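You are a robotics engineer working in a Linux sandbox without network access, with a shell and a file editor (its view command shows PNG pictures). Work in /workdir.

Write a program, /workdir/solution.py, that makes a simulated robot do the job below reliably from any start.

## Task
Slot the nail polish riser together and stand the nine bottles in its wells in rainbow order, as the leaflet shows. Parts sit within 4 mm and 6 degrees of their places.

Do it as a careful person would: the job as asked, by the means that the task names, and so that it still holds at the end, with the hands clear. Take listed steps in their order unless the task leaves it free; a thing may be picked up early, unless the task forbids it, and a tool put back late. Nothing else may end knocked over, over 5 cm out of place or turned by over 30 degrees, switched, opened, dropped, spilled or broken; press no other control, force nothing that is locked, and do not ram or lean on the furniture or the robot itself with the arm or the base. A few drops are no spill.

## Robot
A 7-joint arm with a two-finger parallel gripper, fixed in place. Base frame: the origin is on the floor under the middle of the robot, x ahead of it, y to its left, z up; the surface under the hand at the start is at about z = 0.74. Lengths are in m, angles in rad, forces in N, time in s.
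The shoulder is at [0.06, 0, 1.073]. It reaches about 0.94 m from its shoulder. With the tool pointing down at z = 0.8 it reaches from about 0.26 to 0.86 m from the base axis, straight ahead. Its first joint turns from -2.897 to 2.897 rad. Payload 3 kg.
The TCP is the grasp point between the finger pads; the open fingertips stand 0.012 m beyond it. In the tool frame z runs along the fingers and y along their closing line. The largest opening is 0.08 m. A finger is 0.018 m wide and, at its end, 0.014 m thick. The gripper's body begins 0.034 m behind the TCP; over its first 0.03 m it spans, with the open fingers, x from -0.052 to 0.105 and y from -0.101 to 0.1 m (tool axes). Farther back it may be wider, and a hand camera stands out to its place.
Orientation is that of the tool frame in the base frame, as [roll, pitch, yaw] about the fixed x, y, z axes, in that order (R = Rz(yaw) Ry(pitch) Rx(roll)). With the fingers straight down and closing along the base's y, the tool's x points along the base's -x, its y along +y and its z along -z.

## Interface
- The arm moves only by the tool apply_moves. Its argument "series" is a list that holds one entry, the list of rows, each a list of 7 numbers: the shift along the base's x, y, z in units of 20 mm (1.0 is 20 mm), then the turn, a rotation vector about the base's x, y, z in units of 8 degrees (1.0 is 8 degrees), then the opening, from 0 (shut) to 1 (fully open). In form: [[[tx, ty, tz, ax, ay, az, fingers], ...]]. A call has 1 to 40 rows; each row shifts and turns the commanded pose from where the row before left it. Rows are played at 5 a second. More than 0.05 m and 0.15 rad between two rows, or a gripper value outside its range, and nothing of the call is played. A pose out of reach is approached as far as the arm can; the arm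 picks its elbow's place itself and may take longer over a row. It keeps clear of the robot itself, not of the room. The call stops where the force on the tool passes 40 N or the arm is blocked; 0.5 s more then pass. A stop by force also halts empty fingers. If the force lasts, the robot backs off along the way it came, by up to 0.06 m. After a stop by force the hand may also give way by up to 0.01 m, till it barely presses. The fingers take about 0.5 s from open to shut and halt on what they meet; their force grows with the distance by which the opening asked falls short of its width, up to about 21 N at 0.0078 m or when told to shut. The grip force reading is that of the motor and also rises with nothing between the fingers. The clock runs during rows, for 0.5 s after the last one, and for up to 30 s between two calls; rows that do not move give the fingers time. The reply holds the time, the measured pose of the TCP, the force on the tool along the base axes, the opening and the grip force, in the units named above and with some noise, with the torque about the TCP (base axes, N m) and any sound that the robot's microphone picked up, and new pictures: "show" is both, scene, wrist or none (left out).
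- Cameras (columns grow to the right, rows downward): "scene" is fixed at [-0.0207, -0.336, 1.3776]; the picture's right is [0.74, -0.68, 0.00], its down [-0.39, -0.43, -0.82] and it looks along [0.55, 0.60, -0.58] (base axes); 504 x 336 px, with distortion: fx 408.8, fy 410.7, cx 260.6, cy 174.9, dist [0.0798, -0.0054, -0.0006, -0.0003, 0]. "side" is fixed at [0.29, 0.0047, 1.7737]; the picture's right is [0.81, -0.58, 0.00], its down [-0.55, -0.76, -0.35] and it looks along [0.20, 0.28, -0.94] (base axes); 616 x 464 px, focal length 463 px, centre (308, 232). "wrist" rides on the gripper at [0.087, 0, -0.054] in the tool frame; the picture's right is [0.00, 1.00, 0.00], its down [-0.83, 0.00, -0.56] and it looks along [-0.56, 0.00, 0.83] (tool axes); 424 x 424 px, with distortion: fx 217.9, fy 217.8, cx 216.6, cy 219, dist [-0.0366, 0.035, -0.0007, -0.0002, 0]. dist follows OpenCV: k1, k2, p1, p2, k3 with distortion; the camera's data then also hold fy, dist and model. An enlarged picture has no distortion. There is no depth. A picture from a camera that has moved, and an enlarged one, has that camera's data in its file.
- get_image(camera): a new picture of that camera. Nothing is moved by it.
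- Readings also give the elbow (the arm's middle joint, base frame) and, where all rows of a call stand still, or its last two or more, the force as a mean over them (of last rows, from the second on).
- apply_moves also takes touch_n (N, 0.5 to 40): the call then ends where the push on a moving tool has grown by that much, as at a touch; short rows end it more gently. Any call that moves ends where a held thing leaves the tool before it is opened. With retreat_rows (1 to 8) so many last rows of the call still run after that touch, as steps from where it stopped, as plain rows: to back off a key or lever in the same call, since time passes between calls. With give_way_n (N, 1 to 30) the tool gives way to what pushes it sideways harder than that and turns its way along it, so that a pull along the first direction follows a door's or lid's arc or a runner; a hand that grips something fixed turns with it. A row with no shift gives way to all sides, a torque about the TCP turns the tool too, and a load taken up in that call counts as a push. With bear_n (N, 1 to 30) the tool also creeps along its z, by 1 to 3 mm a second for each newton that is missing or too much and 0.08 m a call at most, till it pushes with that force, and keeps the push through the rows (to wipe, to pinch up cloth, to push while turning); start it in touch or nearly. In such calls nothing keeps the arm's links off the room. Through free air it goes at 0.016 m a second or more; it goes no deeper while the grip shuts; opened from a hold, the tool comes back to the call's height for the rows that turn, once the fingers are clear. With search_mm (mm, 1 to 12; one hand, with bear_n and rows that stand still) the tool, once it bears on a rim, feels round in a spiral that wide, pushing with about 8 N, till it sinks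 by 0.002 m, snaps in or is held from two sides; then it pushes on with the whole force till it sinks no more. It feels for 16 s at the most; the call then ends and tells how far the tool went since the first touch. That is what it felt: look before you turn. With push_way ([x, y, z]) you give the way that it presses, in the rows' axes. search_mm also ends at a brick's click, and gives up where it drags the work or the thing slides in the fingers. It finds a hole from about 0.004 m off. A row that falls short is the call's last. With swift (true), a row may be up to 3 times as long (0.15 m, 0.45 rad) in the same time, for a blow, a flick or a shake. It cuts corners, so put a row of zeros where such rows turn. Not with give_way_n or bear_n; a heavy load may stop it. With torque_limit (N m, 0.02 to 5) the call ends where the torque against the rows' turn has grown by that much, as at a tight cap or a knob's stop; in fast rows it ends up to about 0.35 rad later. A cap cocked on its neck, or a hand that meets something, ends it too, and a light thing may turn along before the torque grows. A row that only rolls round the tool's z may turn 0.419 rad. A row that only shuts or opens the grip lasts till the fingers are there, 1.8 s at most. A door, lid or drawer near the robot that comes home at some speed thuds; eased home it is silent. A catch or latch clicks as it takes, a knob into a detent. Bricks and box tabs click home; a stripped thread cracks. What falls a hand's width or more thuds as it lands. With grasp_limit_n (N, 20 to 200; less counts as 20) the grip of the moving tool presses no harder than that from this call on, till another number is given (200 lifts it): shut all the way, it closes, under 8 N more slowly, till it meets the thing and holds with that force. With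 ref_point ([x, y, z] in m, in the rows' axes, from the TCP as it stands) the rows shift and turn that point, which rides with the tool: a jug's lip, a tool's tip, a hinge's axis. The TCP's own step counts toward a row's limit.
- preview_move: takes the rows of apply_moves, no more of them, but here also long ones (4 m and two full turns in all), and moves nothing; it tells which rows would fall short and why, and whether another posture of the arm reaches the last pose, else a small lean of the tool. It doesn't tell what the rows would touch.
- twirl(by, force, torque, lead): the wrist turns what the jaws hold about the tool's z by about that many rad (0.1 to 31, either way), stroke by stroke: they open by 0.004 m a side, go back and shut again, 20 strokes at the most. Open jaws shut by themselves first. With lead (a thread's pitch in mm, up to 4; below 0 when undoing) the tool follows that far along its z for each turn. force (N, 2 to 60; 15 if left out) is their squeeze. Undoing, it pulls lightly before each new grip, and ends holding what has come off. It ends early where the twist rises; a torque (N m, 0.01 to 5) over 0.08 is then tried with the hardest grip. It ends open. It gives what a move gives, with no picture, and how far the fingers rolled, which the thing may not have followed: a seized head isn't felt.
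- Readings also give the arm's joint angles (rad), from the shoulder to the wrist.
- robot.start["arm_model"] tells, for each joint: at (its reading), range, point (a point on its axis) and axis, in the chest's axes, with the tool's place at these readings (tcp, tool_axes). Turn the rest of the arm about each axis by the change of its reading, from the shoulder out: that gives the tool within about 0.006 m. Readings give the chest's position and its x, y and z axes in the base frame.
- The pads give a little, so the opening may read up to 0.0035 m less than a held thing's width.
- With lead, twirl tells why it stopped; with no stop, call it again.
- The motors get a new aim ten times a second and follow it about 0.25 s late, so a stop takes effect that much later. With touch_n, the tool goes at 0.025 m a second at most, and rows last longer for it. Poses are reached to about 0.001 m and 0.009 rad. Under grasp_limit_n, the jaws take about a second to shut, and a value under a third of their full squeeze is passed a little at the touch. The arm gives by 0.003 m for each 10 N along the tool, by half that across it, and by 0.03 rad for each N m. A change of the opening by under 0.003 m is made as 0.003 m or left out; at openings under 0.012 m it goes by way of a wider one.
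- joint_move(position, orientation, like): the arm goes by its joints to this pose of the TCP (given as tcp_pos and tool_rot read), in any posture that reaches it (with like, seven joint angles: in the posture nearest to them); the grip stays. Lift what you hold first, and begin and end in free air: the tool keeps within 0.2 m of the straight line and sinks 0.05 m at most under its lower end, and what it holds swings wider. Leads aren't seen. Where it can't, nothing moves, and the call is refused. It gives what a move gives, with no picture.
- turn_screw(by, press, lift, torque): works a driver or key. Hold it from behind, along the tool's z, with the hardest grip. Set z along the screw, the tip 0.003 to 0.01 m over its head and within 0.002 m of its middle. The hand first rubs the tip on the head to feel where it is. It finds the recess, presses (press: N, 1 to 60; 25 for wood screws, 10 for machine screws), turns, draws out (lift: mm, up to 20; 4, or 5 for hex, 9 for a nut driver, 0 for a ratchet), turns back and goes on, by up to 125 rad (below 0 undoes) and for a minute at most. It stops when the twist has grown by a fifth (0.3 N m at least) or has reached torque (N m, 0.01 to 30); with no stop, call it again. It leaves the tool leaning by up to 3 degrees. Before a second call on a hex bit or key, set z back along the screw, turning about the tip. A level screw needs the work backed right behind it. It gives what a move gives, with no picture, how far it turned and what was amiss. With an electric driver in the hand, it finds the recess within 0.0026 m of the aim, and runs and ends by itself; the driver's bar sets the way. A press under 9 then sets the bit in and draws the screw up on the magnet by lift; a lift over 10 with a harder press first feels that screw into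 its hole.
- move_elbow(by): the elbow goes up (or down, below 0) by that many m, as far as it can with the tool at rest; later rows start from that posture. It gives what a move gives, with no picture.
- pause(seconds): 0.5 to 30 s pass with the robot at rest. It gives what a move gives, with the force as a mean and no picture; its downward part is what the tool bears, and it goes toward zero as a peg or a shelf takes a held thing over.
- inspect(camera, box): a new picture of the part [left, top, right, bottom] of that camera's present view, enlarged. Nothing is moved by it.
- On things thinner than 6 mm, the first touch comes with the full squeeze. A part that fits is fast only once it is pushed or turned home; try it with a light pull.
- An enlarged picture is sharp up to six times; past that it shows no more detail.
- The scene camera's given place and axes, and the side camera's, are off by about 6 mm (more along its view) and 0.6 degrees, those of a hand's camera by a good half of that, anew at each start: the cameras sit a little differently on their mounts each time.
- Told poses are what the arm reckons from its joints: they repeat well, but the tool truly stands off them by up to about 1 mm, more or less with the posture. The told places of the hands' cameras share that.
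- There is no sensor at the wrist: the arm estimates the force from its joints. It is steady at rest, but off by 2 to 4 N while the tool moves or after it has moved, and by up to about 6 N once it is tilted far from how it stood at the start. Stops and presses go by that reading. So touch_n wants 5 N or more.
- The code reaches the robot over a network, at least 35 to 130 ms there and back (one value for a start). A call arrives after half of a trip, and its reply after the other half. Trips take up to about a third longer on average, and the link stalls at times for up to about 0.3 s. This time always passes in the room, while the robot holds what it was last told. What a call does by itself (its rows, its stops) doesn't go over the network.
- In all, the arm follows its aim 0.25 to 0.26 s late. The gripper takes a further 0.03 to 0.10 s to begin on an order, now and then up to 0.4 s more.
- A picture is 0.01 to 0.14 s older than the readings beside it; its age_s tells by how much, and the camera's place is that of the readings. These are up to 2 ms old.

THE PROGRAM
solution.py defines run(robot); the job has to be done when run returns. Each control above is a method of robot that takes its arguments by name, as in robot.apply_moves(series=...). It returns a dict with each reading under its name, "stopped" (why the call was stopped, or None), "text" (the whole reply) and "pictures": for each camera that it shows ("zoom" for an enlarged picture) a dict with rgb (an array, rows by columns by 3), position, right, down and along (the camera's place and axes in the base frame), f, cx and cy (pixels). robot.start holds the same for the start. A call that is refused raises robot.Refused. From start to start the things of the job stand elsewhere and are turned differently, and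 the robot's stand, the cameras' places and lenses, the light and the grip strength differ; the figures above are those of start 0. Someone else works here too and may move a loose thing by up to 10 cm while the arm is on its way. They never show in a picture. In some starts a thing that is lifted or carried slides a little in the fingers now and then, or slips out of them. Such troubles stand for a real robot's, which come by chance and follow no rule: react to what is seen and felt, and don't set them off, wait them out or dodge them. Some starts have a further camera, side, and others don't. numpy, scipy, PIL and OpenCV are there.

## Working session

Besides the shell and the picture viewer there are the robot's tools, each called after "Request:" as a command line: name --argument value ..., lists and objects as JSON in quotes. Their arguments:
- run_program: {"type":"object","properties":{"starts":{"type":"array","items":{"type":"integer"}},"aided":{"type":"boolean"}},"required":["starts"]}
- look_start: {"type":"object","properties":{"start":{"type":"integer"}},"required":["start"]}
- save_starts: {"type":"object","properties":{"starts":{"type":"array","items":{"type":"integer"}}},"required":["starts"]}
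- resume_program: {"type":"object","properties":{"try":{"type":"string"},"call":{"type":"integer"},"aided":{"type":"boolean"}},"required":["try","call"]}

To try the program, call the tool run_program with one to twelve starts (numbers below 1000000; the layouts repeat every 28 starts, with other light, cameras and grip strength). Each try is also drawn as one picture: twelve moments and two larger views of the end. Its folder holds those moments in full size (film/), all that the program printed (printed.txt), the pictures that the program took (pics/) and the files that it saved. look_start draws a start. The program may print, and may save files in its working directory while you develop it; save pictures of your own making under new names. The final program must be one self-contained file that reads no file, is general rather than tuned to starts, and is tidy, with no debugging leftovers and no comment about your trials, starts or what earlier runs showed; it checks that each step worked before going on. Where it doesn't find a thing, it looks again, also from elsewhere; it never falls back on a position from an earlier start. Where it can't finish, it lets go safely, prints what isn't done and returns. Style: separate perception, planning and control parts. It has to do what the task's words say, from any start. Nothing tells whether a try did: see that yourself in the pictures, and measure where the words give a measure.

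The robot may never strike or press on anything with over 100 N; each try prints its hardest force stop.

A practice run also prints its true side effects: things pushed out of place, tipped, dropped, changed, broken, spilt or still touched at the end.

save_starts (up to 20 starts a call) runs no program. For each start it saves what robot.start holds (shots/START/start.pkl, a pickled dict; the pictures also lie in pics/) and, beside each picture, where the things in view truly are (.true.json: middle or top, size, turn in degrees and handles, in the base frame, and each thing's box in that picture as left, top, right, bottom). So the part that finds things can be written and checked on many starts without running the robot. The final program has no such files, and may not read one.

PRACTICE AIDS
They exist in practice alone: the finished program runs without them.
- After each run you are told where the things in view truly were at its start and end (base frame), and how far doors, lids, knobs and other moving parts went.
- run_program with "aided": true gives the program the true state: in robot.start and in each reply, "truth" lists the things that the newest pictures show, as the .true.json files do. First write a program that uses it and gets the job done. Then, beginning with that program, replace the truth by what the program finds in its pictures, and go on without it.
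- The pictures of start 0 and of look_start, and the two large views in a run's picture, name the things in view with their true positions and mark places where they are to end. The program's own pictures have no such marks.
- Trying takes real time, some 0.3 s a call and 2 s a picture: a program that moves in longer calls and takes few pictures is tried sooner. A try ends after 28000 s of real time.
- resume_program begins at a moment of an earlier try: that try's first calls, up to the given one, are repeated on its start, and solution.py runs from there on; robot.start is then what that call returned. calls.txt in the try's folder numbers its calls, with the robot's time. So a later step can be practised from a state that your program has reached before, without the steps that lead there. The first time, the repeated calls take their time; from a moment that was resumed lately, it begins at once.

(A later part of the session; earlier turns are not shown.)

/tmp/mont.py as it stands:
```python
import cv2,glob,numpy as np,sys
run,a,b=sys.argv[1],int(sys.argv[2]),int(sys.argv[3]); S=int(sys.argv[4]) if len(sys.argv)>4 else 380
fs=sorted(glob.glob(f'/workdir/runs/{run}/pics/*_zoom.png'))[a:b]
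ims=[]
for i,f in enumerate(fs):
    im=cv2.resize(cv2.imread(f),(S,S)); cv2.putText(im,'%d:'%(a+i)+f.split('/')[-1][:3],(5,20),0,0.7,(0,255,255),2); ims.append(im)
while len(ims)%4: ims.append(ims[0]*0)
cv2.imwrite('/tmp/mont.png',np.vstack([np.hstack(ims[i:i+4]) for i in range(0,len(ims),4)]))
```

View /tmp/mont.png

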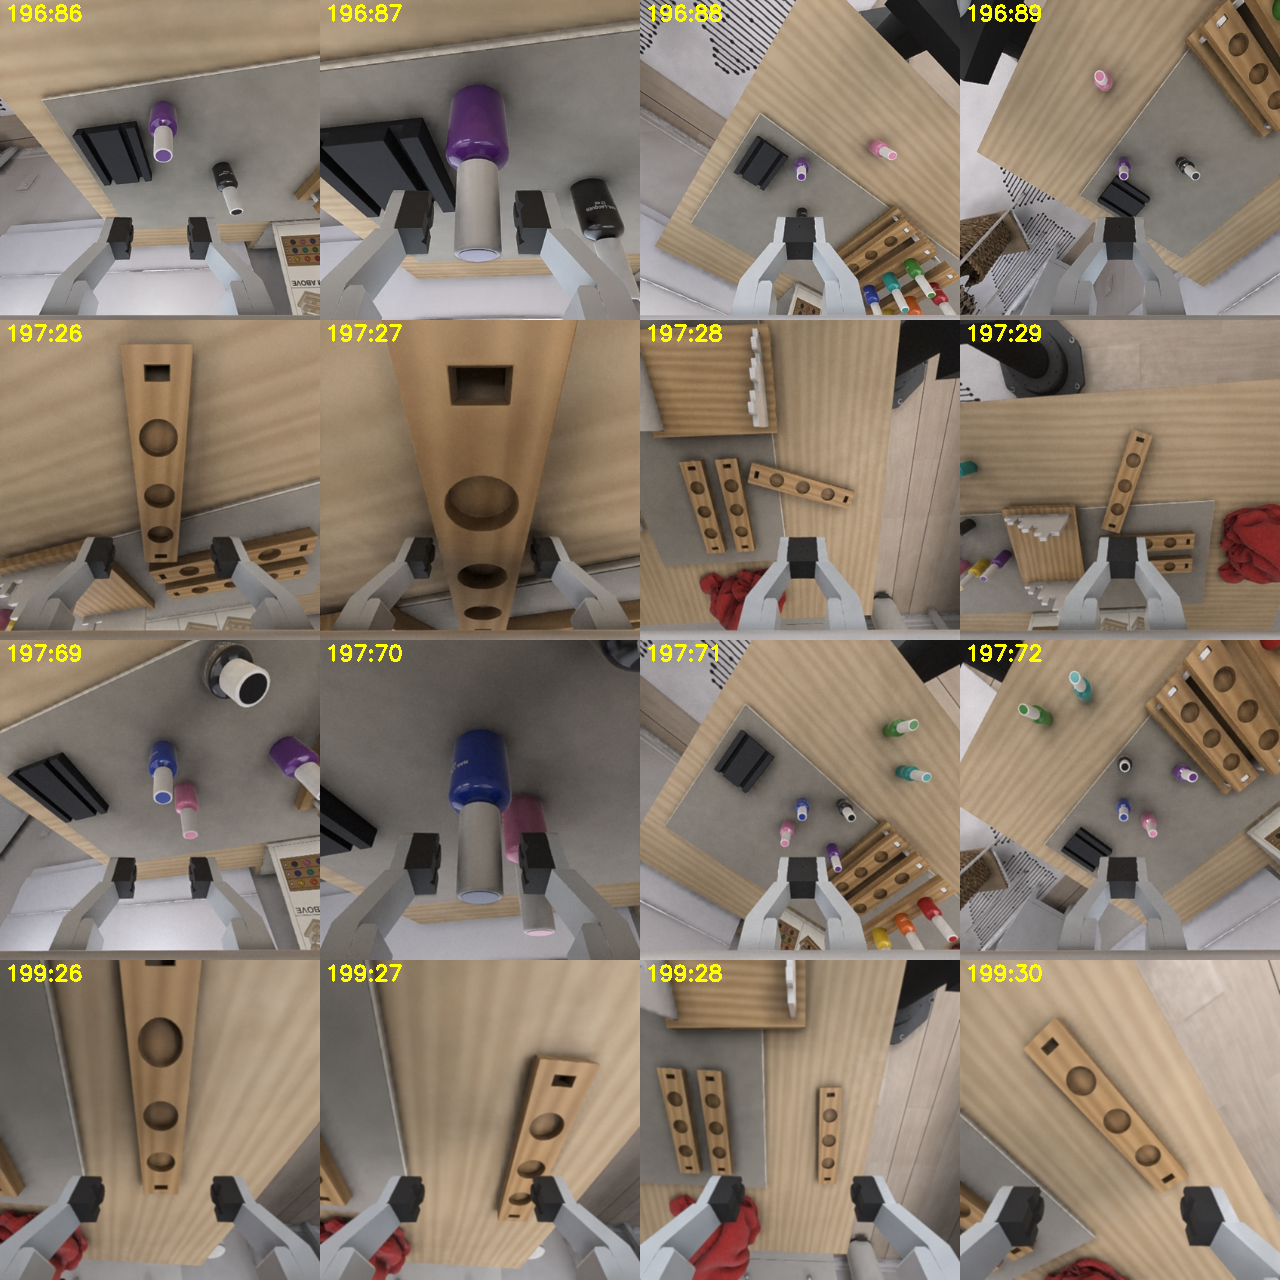

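Request:
run_program --starts '[204,205,206,207,208,209,210,211,212,213,214,215]'

```text
start 204: the program ran to its end; ended at 544 s after 274 calls; force stops 0; side effects: none; picture: runs/044_start204/film.png
truly, at the start (base frame, m): riser base middle [0.66, 0.224, 0.756], turned 178.0 degrees; stepped side panel middle [0.617, -0.121, 0.803], turned -90.0 degrees; stepped side panel middle [0.617, -0.169, 0.803], turned -90.0 degrees; riser shelf middle [0.431, 0.49, 0.752], turned 28.0 degrees; riser shelf middle [0.638, 0.52, 0.756], turned -90.0 degrees; riser shelf middle [0.716, 0.504, 0.756], turned -98.0 degrees; polish bottle middle [0.617, 0.006, 0.787], turned -90.0 degrees; polish bottle middle [0.679, 0.061, 0.787], turned 9.0 degrees; polish bottle middle [0.478, 0.078, 0.755], turned -108.0 degrees; polish bottle middle [0.617, -0.056, 0.787], turned -90.0 degrees; polish bottle middle [0.393, 0.064, 0.779], turned 173.0 degrees; polish bottle middle [0.555, 0.006, 0.787], turned -90.0 degrees; polish bottle middle [0.463, 0.039, 0.779], turned -118.0 degrees; polish bottle middle [0.555, -0.056, 0.787], turned -90.0 degrees; polish bottle middle [0.695, 0.014, 0.787], turned 5.0 degrees; beige felt board middle [0.71, 0.24, 0.744], turned -90.0 degrees
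truly, at the end (base frame, m): riser base middle [0.66, 0.224, 0.756], turned 178.0 degrees; stepped side panel middle [0.555, 0.229, 0.804], turned -2.0 degrees; stepped side panel middle [0.765, 0.22, 0.804], turned -2.0 degrees; riser shelf middle [0.658, 0.175, 0.786], turned 178.0 degrees; riser shelf middle [0.661, 0.224, 0.816], turned 178.0 degrees; riser shelf middle [0.663, 0.275, 0.846], turned 178.0 degrees; polish bottle middle [0.603, 0.277, 0.883], turned -124.0 degrees; polish bottle middle [0.664, 0.274, 0.883], turned 31.0 degrees; polish bottle middle [0.722, 0.273, 0.883], turned 157.0 degrees; polish bottle middle [0.601, 0.227, 0.853], turned -28.0 degrees; polish bottle middle [0.66, 0.224, 0.853], turned 71.0 degrees; polish bottle middle [0.72, 0.223, 0.853], turned -3.0 degrees; polish bottle middle [0.599, 0.178, 0.823], turned -81.0 degrees; polish bottle middle [0.658, 0.175, 0.823], turned -11.0 degrees; polish bottle middle [0.717, 0.173, 0.823], turned 91.0 degrees; beige felt board middle [0.71, 0.24, 0.744], turned -90.0 degrees
The riser is built and the nine bottles stand in rainbow order.

start 205: the program ran to its end; ended at 494 s after 269 calls; force stops 0; side effects: none; picture: runs/044_start205/film.png
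truly, at the start (base frame, m): riser base middle [0.309, 0.578, 0.756], turned -45.0 degrees; stepped side panel middle [0.557, 0.316, 0.803], turned -45.0 degrees; stepped side panel middle [0.591, 0.282, 0.803], turned -45.0 degrees; riser shelf middle [0.064, 0.729, 0.756], turned -45.0 degrees; riser shelf middle [0.004, 0.599, 0.748], turned 103.0 degrees; riser shelf middle [0.193, 0.832, 0.756], turned 111.0 degrees; polish bottle middle [0.421, 0.376, 0.787], turned -69.0 degrees; polish bottle middle [0.506, 0.443, 0.787], turned -51.0 degrees; polish bottle middle [0.384, 0.427, 0.787], turned -132.0 degrees; polish bottle middle [0.563, 0.405, 0.787], turned -148.0 degrees; polish bottle middle [0.474, 0.484, 0.787], turned 36.0 degrees; polish bottle middle [0.33, 0.256, 0.779], turned 146.0 degrees; polish bottle middle [0.275, 0.364, 0.779], turned -89.0 degrees; polish bottle middle [0.467, 0.318, 0.787], turned -45.0 degrees; polish bottle middle [0.363, 0.331, 0.779], turned -12.0 degrees; panel holder middle [0.581, 0.306, 0.756], turned -45.0 degrees
truly, at the end (base frame, m): riser base middle [0.309, 0.578, 0.756], turned -45.0 degrees; stepped side panel middle [0.235, 0.652, 0.804], turned -45.0 degrees; stepped side panel middle [0.384, 0.504, 0.804], turned -45.0 degrees; riser shelf middle [0.31, 0.578, 0.816], turned -45.0 degrees; riser shelf middle [0.275, 0.542, 0.786], turned 135.0 degrees; riser shelf middle [0.345, 0.613, 0.846], turned 135.0 degrees; polish bottle middle [0.303, 0.655, 0.883], turned -171.0 degrees; polish bottle middle [0.346, 0.612, 0.883], turned -62.0 degrees; polish bottle middle [0.388, 0.57, 0.883], turned 150.0 degrees; polish bottle middle [0.268, 0.62, 0.853], turned 146.0 degrees; polish bottle middle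 [0.311, 0.578, 0.853], turned -25.0 degrees; polish bottle middle [0.353, 0.535, 0.853], turned -11.0 degrees; polish bottle middle [0.233, 0.584, 0.823], turned -142.0 degrees; polish bottle middle [0.276, 0.542, 0.823], turned -64.0 degrees; polish bottle middle [0.318, 0.499, 0.823], turned -10.0 degrees; beige felt board middle [0.367, 0.637, 0.744], turned -45.0 degrees
The riser is built and the nine bottles stand in rainbow order.

start 206: the program ran to its end; ended at 568 s after 294 calls; force stops 0; side effects: none; picture: runs/044_start206/film.png
truly, at the start (base frame, m): riser base middle [0.491, 0.144, 0.756], turned 145.0 degrees; stepped side panel middle [0.567, -0.221, 0.803], turned -90.0 degrees; stepped side panel middle [0.567, -0.269, 0.803], turned -90.0 degrees; riser shelf middle [0.418, 0.342, 0.753], turned -1.0 degrees; riser shelf middle [0.588, 0.42, 0.756], turned -90.0 degrees; riser shelf middle [0.704, 0.335, 0.756], turned -88.0 degrees; polish bottle middle [0.433, -0.044, 0.779], turned 36.0 degrees; polish bottle middle [0.629, -0.156, 0.787], turned -90.0 degrees; polish bottle middle [0.505, -0.032, 0.787], turned -90.0 degrees; polish bottle middle [0.499, -0.145, 0.787], turned -164.0 degrees; polish bottle middle [0.629, -0.032, 0.787], turned -90.0 degrees; polish bottle middle [0.518, -0.089, 0.787], turned -103.0 degrees; polish bottle middle [0.567, -0.032, 0.787], turned -90.0 degrees; polish bottle middle [0.442, -0.134, 0.779], turned -130.0 degrees; polish bottle middle [0.6, -0.101, 0.787], turned -86.0 degrees; beige felt board middle [0.66, 0.14, 0.744], turned -90.0 degrees
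truly, at the end (base frame, m): riser base middle [0.491, 0.144, 0.756], turned 145.0 degrees; stepped side panel middle [0.577, 0.083, 0.804], turned -36.0 degrees; stepped side panel middle [0.406, 0.205, 0.804], turned -36.0 degrees; riser shelf middle [0.521, 0.184, 0.846], turned -36.0 degrees; riser shelf middle [0.463, 0.103, 0.786], turned 144.0 degrees; riser shelf middle [0.492, 0.144, 0.816], turned 145.0 degrees; polish bottle middle [0.472, 0.218, 0.883], turned 6.0 degrees; polish bottle middle [0.521, 0.183, 0.883], turned -112.0 degrees; polish bottle middle [0.569, 0.149, 0.883], turned -108.0 degrees; polish bottle middle [0.443, 0.178, 0.853], turned -154.0 degrees; polish bottle middle [0.492, 0.144, 0.853], turned -17.0 degrees; polish bottle middle [0.541, 0.109, 0.853], turned -69.0 degrees; polish bottle middle [0.415, 0.138, 0.823], turned -77.0 degrees; polish bottle middle [0.463, 0.102, 0.823], turned -74.0 degrees; polish bottle middle [0.512, 0.068, 0.823], turned -52.0 degrees; beige felt board middle [0.66, 0.14, 0.744], turned -90.0 degrees
Setback: stopped in row 3: the held thing left the tool; the commanded pose is now the measured one
The riser is built and the nine bottles stand in rainbow order.

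start 207: the program ran to its end; ended at 837 s after 376 calls; force stops 1, the hardest at 40 N; side effects: none; picture: runs/044_start207/film.png
truly, at the start (base frame, m): riser base middle [0.342, 0.638, 0.756], turned 42.0 degrees; stepped side panel middle [0.557, 0.316, 0.803], turned -45.0 degrees; stepped side panel middle [0.591, 0.282, 0.803], turned -45.0 degrees; riser shelf middle [0.074, 0.721, 0.756], turned 140.0 degrees; riser shelf middle [0.118, 0.784, 0.756], turned -45.0 degrees; riser shelf middle [0.217, 0.857, 0.756], turned -13.0 degrees; polish bottle middle [0.568, 0.401, 0.787], turned 169.0 degrees; polish bottle middle [0.321, 0.249, 0.779], turned -37.0 degrees; polish bottle middle [0.474, 0.412, 0.787], turned -113.0 degrees; polish bottle middle [0.314, 0.353, 0.779], turned -26.0 degrees; polish bottle middle [0.467, 0.493, 0.787], turned -45.0 degrees; polish bottle middle [0.502, 0.359, 0.787], turned -58.0 degrees; polish bottle middle [0.403, 0.487, 0.787], turned 170.0 degrees; polish bottle middle [0.346, 0.445, 0.787], turned 169.0 degrees; polish bottle middle [0.39, 0.396, 0.787], turned 39.0 degrees; panel holder middle [0.581, 0.306, 0.756], turned -45.0 degrees
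truly, at the end (base frame, m): riser base middle [0.342, 0.638, 0.756], turned 42.0 degrees; stepped side panel middle [0.264, 0.569, 0.804], turned 42.0 degrees; stepped side panel middle [0.42, 0.709, 0.804], turned 42.0 degrees; riser shelf middle [0.376, 0.602, 0.786], turned 42.0 degrees; riser shelf middle [0.343, 0.639, 0.816], turned -138.0 degrees; riser shelf middle [0.309, 0.676, 0.846], turned 42.0 degrees; polish bottle middle [0.265, 0.636, 0.883], turned 176.0 degrees; polish bottle middle [0.31, 0.676, 0.883], turned -34.0 degrees; polish bottle middle [0.354, 0.715, 0.883], turned 150.0 degrees; polish bottle middle [0.299, 0.599, 0.853], turned 43.0 degrees; polish bottle middle [0.344, 0.639, 0.853], turned 25.0 degrees; polish bottle middle [0.388, 0.679, 0.853], turned 37.0 degrees; polish bottle middle [0.332, 0.561, 0.823], turned -169.0 degrees; polish bottle middle [0.377, 0.602, 0.823], turned -126.0 degrees; polish bottle middle [0.421, 0.642, 0.823], turned -97.0 degrees; beige felt board middle [0.367, 0.637, 0.744], turned -45.0 degrees
es on the row's line, as far along as the tool got
Setback: stopped in row 11: the force on the tool changed by as much as was asked; the commanded pose now lies on the row's line, as far along as the tool got
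Setback: stopped in row 12: the force on the tool changed by as much as was asked; the commanded pose now lies on the row's line, as far along as the tool got
Setback: stopped in row 11: the force on the tool changed by as much as was asked; the commanded pose now lies on the row's line, as far along as the tool got
Setback: stopped in row 11: the force on the tool changed by as much as was asked; the commanded pose now lies on the row's line, as far along as the tool got
Setback: stopped in row 11: the force on the tool changed by as much as was asked; the commanded pose now lies on the row's line, as far along as the tool got
Setback: stopped in row 11: the force on the tool changed by as much as was asked; the commanded pose now lies on the row's line, as far along as the tool got
Setback: stopped in row 11: the force on the tool changed by as much as was asked; the commanded pose now lies on the row's line, as far along as the tool got
Setback: stopped in row 12: the force on the tool changed by as much as was asked; the commanded pose now lies on the row's line, as far along as the tool got
Setback: stopped in row 11: the force on the tool changed by as much as was asked; the commanded pose now lies on the row's line, as far along as the tool got
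Setback: stopped in row 11: the force on the tool changed by as much as was asked; the commanded pose now lies on the row's line, as far along as the tool got
Setback: stopped in row 12: the force on the tool changed by as much as was asked; the commanded pose now lies on the row's line, as far along as the tool got
Setback: stopped in row 11: the force on the tool changed by as much as was asked; the commanded pose now lies on the row's line, as far along as the tool got
Setback: stopped in row 11: the force on the tool changed by as much as was asked; the commanded pose now lies on the row's line, as far along as the tool got
Setback: stopped in row 11: the force on the tool changed by as much as was asked; the commanded pose now lies on the row's line, as far along as the tool got
Setback: stopped in row 10: the force on the tool changed by as much as was asked; the commanded pose now lies on the row's line, as far along as the tool got
The riser is built and the nine bottles stand in rainbow order.

start 208: the program ran to its end; ended at 614 s after 313 calls; force stops 0; side effects: none; picture: runs/044_start208/film.png
truly, at the start (base frame, m): riser base middle [0.309, 0.578, 0.756], turned -45.0 degrees; stepped side panel middle [0.557, 0.315, 0.803], turned -45.0 degrees; stepped side panel middle [0.591, 0.281, 0.803], turned -45.0 degrees; riser shelf middle [0.008, 0.661, 0.752], turned 159.0 degrees; riser shelf middle [0.119, 0.783, 0.756], turned -45.0 degrees; riser shelf middle [0.173, 0.838, 0.756], turned -45.0 degrees; polish bottle middle [0.467, 0.405, 0.787], turned -45.0 degrees; polish bottle middle [0.555, 0.405, 0.787], turned -45.0 degrees; polish bottle middle [0.38, 0.405, 0.787], turned -45.0 degrees; polish bottle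 middle [0.505, 0.352, 0.787], turned -85.0 degrees; polish bottle middle [0.499, 0.474, 0.787], turned 115.0 degrees; polish bottle middle [0.275, 0.294, 0.779], turned -121.0 degrees; polish bottle middle [0.441, 0.453, 0.787], turned 29.0 degrees; polish bottle middle [0.402, 0.362, 0.787], turned -53.0 degrees; polish bottle middle [0.247, 0.35, 0.779], turned 127.0 degrees
truly, at the end (base frame, m): riser base middle [0.309, 0.578, 0.756], turned -45.0 degrees; stepped side panel middle [0.235, 0.653, 0.804], turned -45.0 degrees; stepped side panel middle [0.384, 0.504, 0.804], turned -45.0 degrees; riser shelf middle [0.275, 0.544, 0.786], turned 135.0 degrees; riser shelf middle [0.31, 0.578, 0.816], turned -45.0 degrees; riser shelf middle [0.346, 0.614, 0.846], turned 135.0 degrees; polish bottle middle [0.304, 0.657, 0.883], turned -147.0 degrees; polish bottle middle [0.346, 0.614, 0.883], turned -111.0 degrees; polish bottle middle [0.389, 0.572, 0.883], turned -152.0 degrees; polish bottle middle [0.268, 0.622, 0.853], turned -120.0 degrees; polish bottle middle [0.311, 0.578, 0.853], turned 42.0 degrees; polish bottle middle [0.354, 0.536, 0.853], turned 27.0 degrees; polish bottle middle [0.233, 0.586, 0.823], turned -76.0 degrees; polish bottle middle [0.275, 0.544, 0.823], turned -66.0 degrees; polish bottle middle [0.318, 0.502, 0.823], turned 117.0 degrees; beige felt board middle [0.368, 0.636, 0.744], turned -45.0 degrees
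Setback: shelf 2 is no longer where it was
Setback: stopped in row 3: the held thing left the tool; the commanded pose is now the measured one
The riser is built and the nine bottles stand in rainbow order.

start 209: the program ran to its end; ended at 590 s after 289 calls; force stops 0; side effects: none; picture: runs/044_start209/film.png
truly, at the start (base frame, m): riser base middle [0.351, 0.64, 0.756], turned 136.0 degrees; stepped side panel middle [0.557, 0.315, 0.803], turned -45.0 degrees; stepped side panel middle [0.591, 0.281, 0.803], turned -45.0 degrees; riser shelf middle [0.209, 0.596, 0.756], turned -42.0 degrees; riser shelf middle [0.019, 0.614, 0.748], turned 123.0 degrees; riser shelf middle [0.173, 0.838, 0.756], turned -45.0 degrees; polish bottle middle [0.34, 0.465, 0.787], turned 87.0 degrees; polish bottle middle [0.328, 0.375, 0.779], turned 117.0 degrees; polish bottle middle [0.38, 0.405, 0.787], turned -45.0 degrees; polish bottle middle [0.46, 0.405, 0.787], turned 44.0 degrees; polish bottle middle [0.412, 0.45, 0.787], turned -96.0 degrees; polish bottle middle [0.548, 0.429, 0.787], turned 143.0 degrees; polish bottle middle [0.416, 0.359, 0.787], turned -131.0 degrees; polish bottle middle [0.519, 0.348, 0.787], turned -1.0 degrees; polish bottle middle [0.34, 0.262, 0.779], turned -10.0 degrees
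truly, at the end (base frame, m): riser base middle [0.351, 0.64, 0.756], turned 136.0 degrees; stepped side panel middle [0.276, 0.713, 0.804], turned -44.0 degrees; stepped side panel middle [0.427, 0.568, 0.804], turned -44.0 degrees; riser shelf middle [0.351, 0.64, 0.816], turned -44.0 degrees; riser shelf middle [0.318, 0.604, 0.786], turned 136.0 degrees; riser shelf middle [0.387, 0.676, 0.846], turned 136.0 degrees; polish bottle middle [0.344, 0.718, 0.883], turned 5.0 degrees; polish bottle middle [0.388, 0.676, 0.883], turned 41.0 degrees; polish bottle middle [0.431, 0.635, 0.883], turned -151.0 degrees; polish bottle middle [0.308, 0.682, 0.853], turned 35.0 degrees; polish bottle middle [0.351, 0.64, 0.853], turned -97.0 degrees; polish bottle middle [0.394, 0.599, 0.853], turned 136.0 degrees; polish bottle middle [0.275, 0.646, 0.823], turned -169.0 degrees; polish bottle middle [0.317, 0.604, 0.823], turned -3.0 degrees; polish bottle middle [0.362, 0.563, 0.823], turned -152.0 degrees; beige felt board middle [0.368, 0.636, 0.744], turned -45.0 degrees
Setback: stopped in row 10: the force on the tool changed by as much as was asked; the commanded pose now lies on the row's line, as far along as the tool got
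Setback: shelf 3 lies a little differently
Setback: stopped in row 3: the held thing left the tool; the commanded pose is now the measured one
The riser is built and the nine bottles stand in rainbow order.

start 210: the program ran to its end; ended at 519 s after 265 calls; force stops 0; side effects: none; picture: runs/044_start210/film.png
truly, at the start (base frame, m): riser base middle [0.586, 0.259, 0.756], turned 169.0 degrees; stepped side panel middle [0.567, -0.071, 0.803], turned -90.0 degrees; stepped side panel middle [0.567, -0.119, 0.803], turned -90.0 degrees; riser shelf middle [0.511, 0.57, 0.756], turned -90.0 degrees; riser shelf middle [0.588, 0.57, 0.756], turned -90.0 degrees; riser shelf middle [0.665, 0.57, 0.756], turned -90.0 degrees; polish bottle middle [0.519, -0.008, 0.787], turned 28.0 degrees; polish bottle middle [0.629, -0.006, 0.787], turned -90.0 degrees; polish bottle middle [0.505, 0.118, 0.787], turned -90.0 degrees; polish bottle middle [0.567, -0.006, 0.787], turned -90.0 degrees; polish bottle middle [0.405, 0.052, 0.781], turned 77.0 degrees; polish bottle middle [0.443, 0.053, 0.778], turned 162.0 degrees; polish bottle middle [0.567, 0.118, 0.787], turned -90.0 degrees; polish bottle middle [0.379, 0.177, 0.779], turned -172.0 degrees; polish bottle middle [0.629, 0.056, 0.787], turned -90.0 degrees; beige felt board middle [0.66, 0.29, 0.744], turned -90.0 degrees
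truly, at the end (base frame, m): riser base middle [0.586, 0.259, 0.756], turned 169.0 degrees; stepped side panel middle [0.689, 0.239, 0.804], turned -11.0 degrees; stepped side panel middle [0.483, 0.28, 0.804], turned -11.0 degrees; riser shelf middle [0.586, 0.259, 0.816], turned 169.0 degrees; riser shelf middle [0.577, 0.21, 0.786], turned 169.0 degrees; riser shelf middle [0.597, 0.309, 0.846], turned -11.0 degrees; polish bottle middle [0.538, 0.319, 0.883], turned 18.0 degrees; polish bottle middle [0.597, 0.309, 0.883], turned -101.0 degrees; polish bottle middle [0.656, 0.296, 0.883], turned -113.0 degrees; polish bottle middle [0.528, 0.27, 0.853], turned -70.0 degrees; polish bottle middle [0.586, 0.258, 0.853], turned -45.0 degrees; polish bottle middle [0.646, 0.246, 0.853], turned 67.0 degrees; polish bottle middle [0.518, 0.222, 0.823], turned -68.0 degrees; polish bottle middle [0.577, 0.209, 0.823], turned 47.0 degrees; polish bottle middle [0.636, 0.198, 0.823], turned -17.0 degrees; beige felt board middle [0.66, 0.29, 0.744], turned -90.0 degrees
Setback: teal lies a little differently
The riser is built and the nine bottles stand in rainbow order.

start 211: the program ran to its end; ended at 531 s after 284 calls; force stops 0; side effects: none; picture: runs/044_start211/film.png
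truly, at the start (base frame, m): riser base middle [0.542, 0.278, 0.756], turned -9.0 degrees; stepped side panel middle [0.567, -0.071, 0.803], turned -90.0 degrees; stepped side panel middle [0.567, -0.119, 0.803], turned -90.0 degrees; riser shelf middle [0.425, 0.534, 0.753], turned 30.0 degrees; riser shelf middle [0.588, 0.57, 0.756], turned -90.0 degrees; riser shelf middle [0.665, 0.57, 0.756], turned -90.0 degrees; polish bottle middle [0.509, 0.128, 0.787], turned 160.0 degrees; polish bottle middle [0.614, -0.022, 0.787], turned -17.0 degrees; polish bottle middle [0.519, 0.028, 0.787], turned 98.0 degrees; polish bottle middle [0.57, 0.047, 0.787], turned 93.0 degrees; polish bottle middle [0.629, 0.118, 0.787], turned -90.0 degrees; polish bottle middle [0.378, 0.111, 0.779], turned 65.0 degrees; polish bottle middle [0.567, 0.118, 0.787], turned -90.0 degrees; polish bottle middle [0.393, 0.021, 0.779], turned -48.0 degrees; polish bottle middle [0.628, 0.043, 0.787], turned 4.0 degrees; beige felt board middle [0.66, 0.29, 0.744], turned -90.0 degrees
truly, at the end (base frame, m): riser base middle [0.542, 0.278, 0.756], turned -9.0 degrees; stepped side panel middle [0.646, 0.262, 0.804], turned -9.0 degrees; stepped side panel middle [0.439, 0.295, 0.804], turned -9.0 degrees; riser shelf middle [0.535, 0.23, 0.786], turned 171.0 degrees; riser shelf middle [0.542, 0.279, 0.816], turned -9.0 degrees; riser shelf middle [0.55, 0.328, 0.846], turned 171.0 degrees; polish bottle middle [0.491, 0.339, 0.883], turned 137.0 degrees; polish bottle middle [0.55, 0.329, 0.883], turned 7.0 degrees; polish bottle middle [0.61, 0.319, 0.883], turned 86.0 degrees; polish bottle middle [0.483, 0.29, 0.853], turned 124.0 degrees; polish bottle middle [0.543, 0.28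, 0.853], turned -50.0 degrees; polish bottle middle [0.601, 0.27, 0.853], turned -4.0 degrees; polish bottle middle [0.475, 0.239, 0.823], turned -66.0 degrees; polish bottle middle [0.534, 0.229, 0.823], turned -135.0 degrees; polish bottle middle [0.594, 0.22, 0.823], turned 66.0 degrees; beige felt board middle [0.66, 0.29, 0.744], turned -90.0 degrees
The riser is built and the nine bottles stand in rainbow order.

start 212: the program ran to its end; ended at 506 s after 266 calls; force stops 0; side effects: none; picture: runs/044_start212/film.png
truly, at the start (base frame, m): riser base middle [0.541, 0.255, 0.756], turned -6.0 degrees; stepped side panel middle [0.567, -0.121, 0.803], turned -90.0 degrees; stepped side panel middle [0.567, -0.169, 0.803], turned -90.0 degrees; riser shelf middle [0.442, 0.59, 0.753], turned 117.0 degrees; riser shelf middle [0.588, 0.52, 0.756], turned -90.0 degrees; riser shelf middle [0.665, 0.52, 0.756], turned -90.0 degrees; polish bottle middle [0.399, 0.092, 0.779], turned 160.0 degrees; polish bottle middle [0.502, 0.053, 0.787], turned -1.0 degrees; polish bottle middle [0.619, 0.016, 0.787], turned 113.0 degrees; polish bottle middle [0.535, -0.068, 0.787], turned 161.0 degrees; polish bottle middle [0.629, 0.068, 0.787], turned -90.0 degrees; polish bottle middle [0.361, 0.028, 0.779], turned 79.0 degrees; polish bottle middle [0.431, 0.03, 0.779], turned -10.0 degrees; polish bottle middle [0.619, -0.072, 0.787], turned 101.0 degrees; polish bottle middle [0.567, 0.07, 0.787], turned 44.0 degrees
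truly, at the end (base frame, m): riser base middle [0.541, 0.255, 0.756], turned -6.0 degrees; stepped side panel middle [0.646, 0.243, 0.804], turned -6.0 degrees; stepped side panel middle [0.437, 0.266, 0.804], turned -6.0 degrees; riser shelf middle [0.536, 0.205, 0.786], turned -6.0 degrees; riser shelf middle [0.541, 0.255, 0.816], turned 174.0 degrees; riser shelf middle [0.547, 0.304, 0.846], turned 173.0 degrees; polish bottle middle [0.488, 0.311, 0.883], turned 140.0 degrees; polish bottle middle [0.548, 0.304, 0.883], turned -15.0 degrees; polish bottle middle [0.607, 0.298, 0.883], turned 44.0 degrees; polish bottle middle [0.482, 0.262, 0.853], turned -153.0 degrees; polish bottle middle [0.542, 0.255, 0.853], turned -43.0 degrees; polish bottle middle [0.602, 0.247, 0.853], turned 24.0 degrees; polish bottle middle [0.476, 0.212, 0.823], turned -128.0 degrees; polish bottle middle [0.536, 0.205, 0.823], turned 175.0 degrees; polish bottle middle [0.595, 0.199, 0.823], turned 119.0 degrees; beige felt board middle [0.66, 0.24, 0.744], turned -90.0 degrees
The riser is built and the nine bottles stand in rainbow order.

start 213: the program ran to its end; ended at 492 s after 264 calls; force stops 0; side effects: none; picture: runs/044_start213/film.png
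truly, at the start (base frame, m): riser base middle [0.584, -0.376, 0.756], turned 133.0 degrees; stepped side panel middle [0.245, -0.557, 0.803], turned -135.0 degrees; stepped side panel middle [0.211, -0.591, 0.803], turned -135.0 degrees; riser shelf middle [0.562, -0.008, 0.748], turned -151.0 degrees; riser shelf middle [0.713, -0.119, 0.756], turned -135.0 degrees; riser shelf middle [0.815, -0.173, 0.756], turned 31.0 degrees; polish bottle middle [0.294, -0.501, 0.787], turned -154.0 degrees; polish bottle middle [0.41, -0.47, 0.787], turned -125.0 degrees; polish bottle middle [0.307, -0.407, 0.787], turned -13.0 degrees; polish bottle middle [0.21, -0.284, 0.779], turned -142.0 degrees; polish bottle middle [0.301, -0.281, 0.779], turned -134.0 degrees; polish bottle middle [0.234, -0.348, 0.779], turned 64.0 degrees; polish bottle middle [0.394, -0.325, 0.787], turned 124.0 degrees; polish bottle middle [0.207, -0.404, 0.755], turned -135.0 degrees; polish bottle middle [0.378, -0.511, 0.787], turned -135.0 degrees; panel holder middle [0.235, -0.581, 0.756], turned -135.0 degrees
truly, at the end (base frame, m): riser base middle [0.584, -0.376, 0.756], turned 133.0 degrees; stepped side panel middle [0.512, -0.3, 0.804], turned -47.0 degrees; stepped side panel middle [0.657, -0.452, 0.804], turned -47.0 degrees; riser shelf middle [0.621, -0.341, 0.846], turned 134.0 degrees; riser shelf middle [0.548, -0.411, 0.786], turned 133.0 degrees; riser shelf middle [0.585, -0.377, 0.816], turned -46.0 degrees; polish bottle middle [0.581, -0.298, 0.883], turned -141.0 degrees; polish bottle middle [0.622, -0.342, 0.883], turned -63.0 degrees; polish bottle middle [0.663, -0.386, 0.883], turned -7.0 degrees; polish bottle middle [0.543, -0.334, 0.853], turned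 105.0 degrees; polish bottle middle [0.585, -0.377, 0.853], turned 148.0 degrees; polish bottle middle [0.626, -0.421, 0.853], turned 29.0 degrees; polish bottle middle [0.508, -0.367, 0.823], turned 176.0 degrees; polish bottle middle [0.547, -0.411, 0.823], turned -156.0 degrees; polish bottle middle [0.59, -0.454, 0.823], turned -173.0 degrees; beige felt board middle [0.566, -0.368, 0.744], turned -135.0 degrees
The riser is built and the nine bottles stand in rainbow order.

start 214: the program ran to its end; ended at 540 s after 277 calls; force stops 0; side effects: none; picture: runs/044_start214/film.png
truly, at the start (base frame, m): riser base middle [0.585, -0.108, 0.756], turned 98.0 degrees; stepped side panel middle [0.351, -0.451, 0.803], turned -135.0 degrees; stepped side panel middle [0.317, -0.485, 0.803], turned -135.0 degrees; riser shelf middle [0.76, 0.137, 0.754], turned 1.0 degrees; riser shelf middle [0.873, 0.013, 0.756], turned -142.0 degrees; riser shelf middle [0.933, -0.045, 0.756], turned -138.0 degrees; polish bottle middle [0.371, -0.2, 0.779], turned 124.0 degrees; polish bottle middle [0.441, -0.449, 0.787], turned -135.0 degrees; polish bottle middle [0.4, -0.408, 0.787], turned 152.0 degrees; polish bottle middle [0.403, -0.241, 0.779], turned -138.0 degrees; polish bottle middle [0.506, -0.337, 0.787], turned -149.0 degrees; polish bottle middle [0.308, -0.244, 0.779], turned 66.0 degrees; polish bottle middle [0.472, -0.305, 0.787], turned 48.0 degrees; polish bottle middle [0.393, -0.332, 0.787], turned -89.0 degrees; polish bottle middle [0.458, -0.371, 0.787], turned 58.0 degrees; panel holder middle [0.341, -0.475, 0.756], turned -135.0 degrees
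truly, at the end (base frame, m): riser base middle [0.585, -0.108, 0.756], turned 98.0 degrees; stepped side panel middle [0.601, -0.212, 0.804], turned -82.0 degrees; stepped side panel middle [0.571, -0.004, 0.804], turned -82.0 degrees; riser shelf middle [0.537, -0.115, 0.786], turned 98.0 degrees; riser shelf middle [0.586, -0.108, 0.816], turned 98.0 degrees; riser shelf middle [0.636, -0.1, 0.846], turned -82.0 degrees; polish bottle middle [0.627, -0.041, 0.883], turned 70.0 degrees; polish bottle middle [0.635, -0.101, 0.883], turned -171.0 degrees; polish bottle middle [0.644, -0.161, 0.883], turned 114.0 degrees; polish bottle middle [0.578, -0.049, 0.853], turned 158.0 degrees; polish bottle middle [0.587, -0.108, 0.853], turned -77.0 degrees; polish bottle middle [0.594, -0.167, 0.853], turned -23.0 degrees; polish bottle middle [0.529, -0.056, 0.823], turned 60.0 degrees; polish bottle middle [0.537, -0.115, 0.823], turned -56.0 degrees; polish bottle middle [0.546, -0.175, 0.823], turned 60.0 degrees; beige felt board middle [0.672, -0.262, 0.744], turned -135.0 degrees
Setback: stopped in row 3: the held thing left the tool; the commanded pose is now the measured one
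The riser is built and the nine bottles stand in rainbow order.

start 215: the program ran to its end; ended at 525 s after 264 calls; force stops 0; side effects: none; picture: runs/044_start215/film.png
truly, at the start (base frame, m): riser base middle [0.554, 0.305, 0.756], turned 24.0 degrees; stepped side panel middle [0.617, -0.071, 0.803], turned -90.0 degrees; stepped side panel middle [0.617, -0.119, 0.803], turned -90.0 degrees; riser shelf middle [0.502, 0.575, 0.753], turned -71.0 degrees; riser shelf middle [0.638, 0.57, 0.756], turned -90.0 degrees; riser shelf middle [0.715, 0.57, 0.756], turned -90.0 degrees; polish bottle middle [0.623, 0.07, 0.787], turned 174.0 degrees; polish bottle middle [0.46, 0.092, 0.779], turned -70.0 degrees; polish bottle middle [0.555, 0.118, 0.787], turned -90.0 degrees; polish bottle middle [0.549, -0.019, 0.787], turned -42.0 degrees; polish bottle middle [0.546, 0.04, 0.787], turned -10.0 degrees; polish bottle middle [0.673, 0.002, 0.787], turned -71.0 degrees; polish bottle middle [0.623, 0.141, 0.787], turned -65.0 degrees; polish bottle middle [0.385, 0.096, 0.779], turned 51.0 degrees; polish bottle middle [0.679, 0.056, 0.787], turned -90.0 degrees; beige felt board middle [0.71, 0.29, 0.744], turned -90.0 degrees
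truly, at the end (base frame, m): riser base middle [0.554, 0.305, 0.756], turned 24.0 degrees; stepped side panel middle [0.65, 0.349, 0.804], turned 24.0 degrees; stepped side panel middle [0.458, 0.262, 0.804], turned 24.0 degrees; riser shelf middle [0.575, 0.26, 0.786], turned -156.0 degrees; riser shelf middle [0.554, 0.306, 0.816], turned -155.0 degrees; riser shelf middle [0.534, 0.352, 0.846], turned -155.0 degrees; polish bottle middle [0.48, 0.328, 0.883], turned -167.0 degrees; polish bottle middle [0.534, 0.353, 0.883], turned -73.0 degrees; polish bottle middle [0.589, 0.378, 0.883], turned -77.0 degrees; polish bottle middle [0.5, 0.282, 0.853], turned 31.0 degrees; polish bottle middle [0.554, 0.307, 0.853], turned 114.0 degrees; polish bottle middle [0.608, 0.332, 0.853], turned -2.0 degrees; polish bottle middle [0.521, 0.236, 0.823], turned -9.0 degrees; polish bottle middle [0.574, 0.26, 0.823], turned -44.0 degrees; polish bottle middle [0.63, 0.284, 0.823], turned -116.0 degrees; beige felt board middle [0.71, 0.29, 0.744], turned -90.0 degrees
The riser is built and the nine bottles stand in rainbow order.
```

Request:
save_starts --starts '[207,209]'

```text
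shots/207: start.pkl, pics/000_scene.true.json, pics/000_wrist.true.json, pics/000_side.true.json
shots/209: start.pkl, pics/000_scene.true.json, pics/000_wrist.true.json, pics/000_side.true.json
```

```bash
cd /workdir; cut -c1-60 runs/044_start207/printed.txt | uniq -c; f(){ awk -v a=$2 -v b=$3 '{ if (NR>=a && NR<=b) printf "%s:%s:%.1f ", $1,substr($4,1,1),$2-p; p=$2}' runs/044_start$1/calls.txt; echo; }; f 207 56 240; python dev/replay.py 044_start207 207 > /tmp/rep_207.txt 2>&1; grep -v "File\|\^" runs/044_start207/trace.txt | cut -c1-170 | sed -n '7p;36,70p'
```

```text
      1 Setback: stopped in row 4: the held thing left the tool; the
      1 Setback: stopped in row 12: the force on the tool changed by
      4 Setback: stopped in row 11: the force on the tool changed by
      1 Setback: stopped in row 12: the force on the tool changed by
      5 Setback: stopped in row 11: the force on the tool changed by
      1 Setback: stopped in row 12: the force on the tool changed by
      2 Setback: stopped in row 11: the force on the tool changed by
      1 Setback: stopped in row 12: the force on the tool changed by
      3 Setback: stopped in row 11: the force on the tool changed by
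      1 Setback: stopped in row 10: the force on the tool changed by
      1 The riser is built and the nine bottles stand in rainbow ord
56:a:1.2 57:i:0.1 58:a:1.3 59:a:2.3 60:i:0.1 61:a:1.6 62:a:1.7 63:i:0.2 64:a:3.5 65:i:0.2 66:a:3.1 67:i:0.1 68:a:8.6 69:i:0.1 70:a:4.7 71:i:0.1 72:a:1.6 73:a:1.4 74:a:4.9 75:i:0.1 76:a:3.3 77:i:0.2 78:a:1.2 79:a:2.9 80:i:0.1 81:a:1.4 82:a:1.6 83:i:0.1 84:a:4.6 85:i:0.1 86:a:3.1 87:i:0.2 88:a:7.2 89:i:0.2 90:a:4.4 91:i:0.2 92:a:1.5 93:a:1.2 94:a:4.4 95:i:0.1 96:a:3.3 97:i:0.1 98:a:1.3 99:a:2.7 100:i:0.2 101:a:2.0 102:a:1.6 103:i:0.2 104:a:9.3 105:i:0.3 106:a:4.5 107:i:0.1 108:a:1.6 109:a:1.3 110:a:9.8 111:a:4.1 112:i:0.1 113:a:3.4 114:i:0.1 115:a:1.4 116:a:2.7 117:i:0.1 118:a:2.0 119:a:1.7 120:i:0.1 121:a:5.3 122:i:0.2 123:a:4.6 124:i:0.1 125:a:1.6 126:a:1.3 127:a:4.0 128:i:0.2 129:a:3.6 130:i:0.2 131:a:1.3 132:a:2.3 133:i:0.2 134:a:1.6 135:a:1.6 136:i:0.2 137:a:3.8 138:i:0.1 139:a:4.9 140:i:0.1 141:a:1.7 142:a:1.2 143:a:1.5 144:p:2.6 145:a:3.3 146:i:0.2 147:a:3.9 148:i:0.2 149:a:8.1 150:i:0.1 151:a:3.1 152:i:0.2 153:a:4.7 154:i:0.2 155:a:1.6 156:a:1.2 157:a:4.1 158:i:0.1 159:a:3.7 160:i:0.2 161:a:1.2 162:a:2.3 163:i:0.1 164:a:2.1 165:a:1.6 166:i:0.1 167:a:32.9 168:i:0.1 169:a:5.0 170:i:0.1 171:a:1.6 172:a:1.2 173:a:4.5 174:i:0.2 175:a:3.8 176:i:0.1 177:a:2.5 178:a:1.2 179:a:1.6 180:i:0.2 181:a:5.2 182:i:0.1 183:a:4.9 184:a:4.1 185:a:3.9 186:j:3.1 187:a:3.7 188:i:0.1 189:a:4.9 190:a:4.1 191:a:1.7 192:i:0.2 193:a:4.8 194:a:4.1 195:a:1.8 196:i:0.1 197:a:4.9 198:a:4.1 199:a:1.7 200:i:0.2 201:a:4.8 202:a:4.1 203:a:1.7 204:i:0.2 205:a:4.9 206:a:4.0 207:a:1.8 208:i:0.1 209:a:5.0 210:a:4.1 211:a:1.7 212:i:0.2 213:a:4.8 214:a:4.0 215:a:1.7 216:i:0.2 217:a:4.9 218:a:4.0 219:a:1.7 220:i:0.1 221:a:4.9 222:a:4.0 223:a:1.8 224:i:0.1 225:a:4.7 226:a:4.1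 227:a:1.7 228:i:0.2 229:a:4.8 230:a:4.1 231:a:1.7 232:i:0.2 233:a:4.8 234:a:4.0 235:a:1.9 236:i:0.1 237:a:4.8 238:a:4.1 239:a:1.8 240:i:0.1 
  22    60 PICK panel 1 -> left panel cost 0.4 at [0.557 0.317 0.802] tilt 0 pick [45.  0.  0.] put [132.   0.  -0.] open 16 real 36s
    if s.k>=min(limit,len(pics)) or calls[s.n][3]!=name: raise RuntimeError('replay ends at call %d picture %d'%(s.n+1,s.k))
RuntimeError: replay ends at call 52 picture 21

  51   140 END real 43s cpu 42s mem 236
```

```bash
cd /workdir; for n in 138 140 146 148 150 152 154 168 170 174 176 180 182 188 192 260; do echo -n "$n:$(( $(head -$n runs/044_start207/calls.txt | grep -c inspect) - 1 )) "; done; echo; f(){ awk -v a=$2 -v b=$3 '{ if (NR>=a && NR<=b) printf "%s:%s:%.1f ", $1,substr($4,1,1),$2-p; p=$2}' runs/044_start$1/calls.txt; echo; }; f 207 40 56;  f 207 240 290; python /tmp/mont.py 044_start207 56 76 300
```

```text
138:54 140:55 146:56 148:57 150:58 152:59 154:60 168:65 170:66 174:67 176:68 180:69 182:70 188:71 192:72 260:89 
40:i:0.2 41:a:3.1 42:i:0.1 43:a:8.0 44:i:0.2 45:a:4.5 46:i:0.2 47:a:1.6 48:a:1.2 49:a:4.5 50:i:0.2 51:a:3.1 52:i:0.1 53:a:1.6 54:a:1.8 55:i:0.1 56:a:1.2 
240:i:0.1 241:a:4.6 242:a:4.1 243:a:1.7 244:i:0.2 245:a:4.8 246:a:4.1 247:a:1.7 248:i:0.1 249:a:4.8 250:a:4.1 251:a:1.7 252:i:0.1 253:a:4.8 254:a:4.0 255:a:1.8 256:i:0.1 257:a:4.9 258:a:4.0 259:a:1.8 260:i:0.1 261:a:4.7 262:i:0.2 263:a:1.2 264:a:0.9 265:a:1.3 266:a:1.2 267:a:6.8 268:i:0.1 269:a:3.5 270:i:0.2 271:a:1.2 272:a:2.3 273:i:0.1 274:a:1.6 275:a:1.7 276:i:0.1 277:a:6.8 278:i:0.1 279:a:4.7 280:i:0.1 281:a:1.7 282:a:1.3 283:a:3.9 284:i:0.1 285:a:3.8 286:i:0.1 287:a:1.3 288:a:2.4 289:i:0.2 290:a:1.5 
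```

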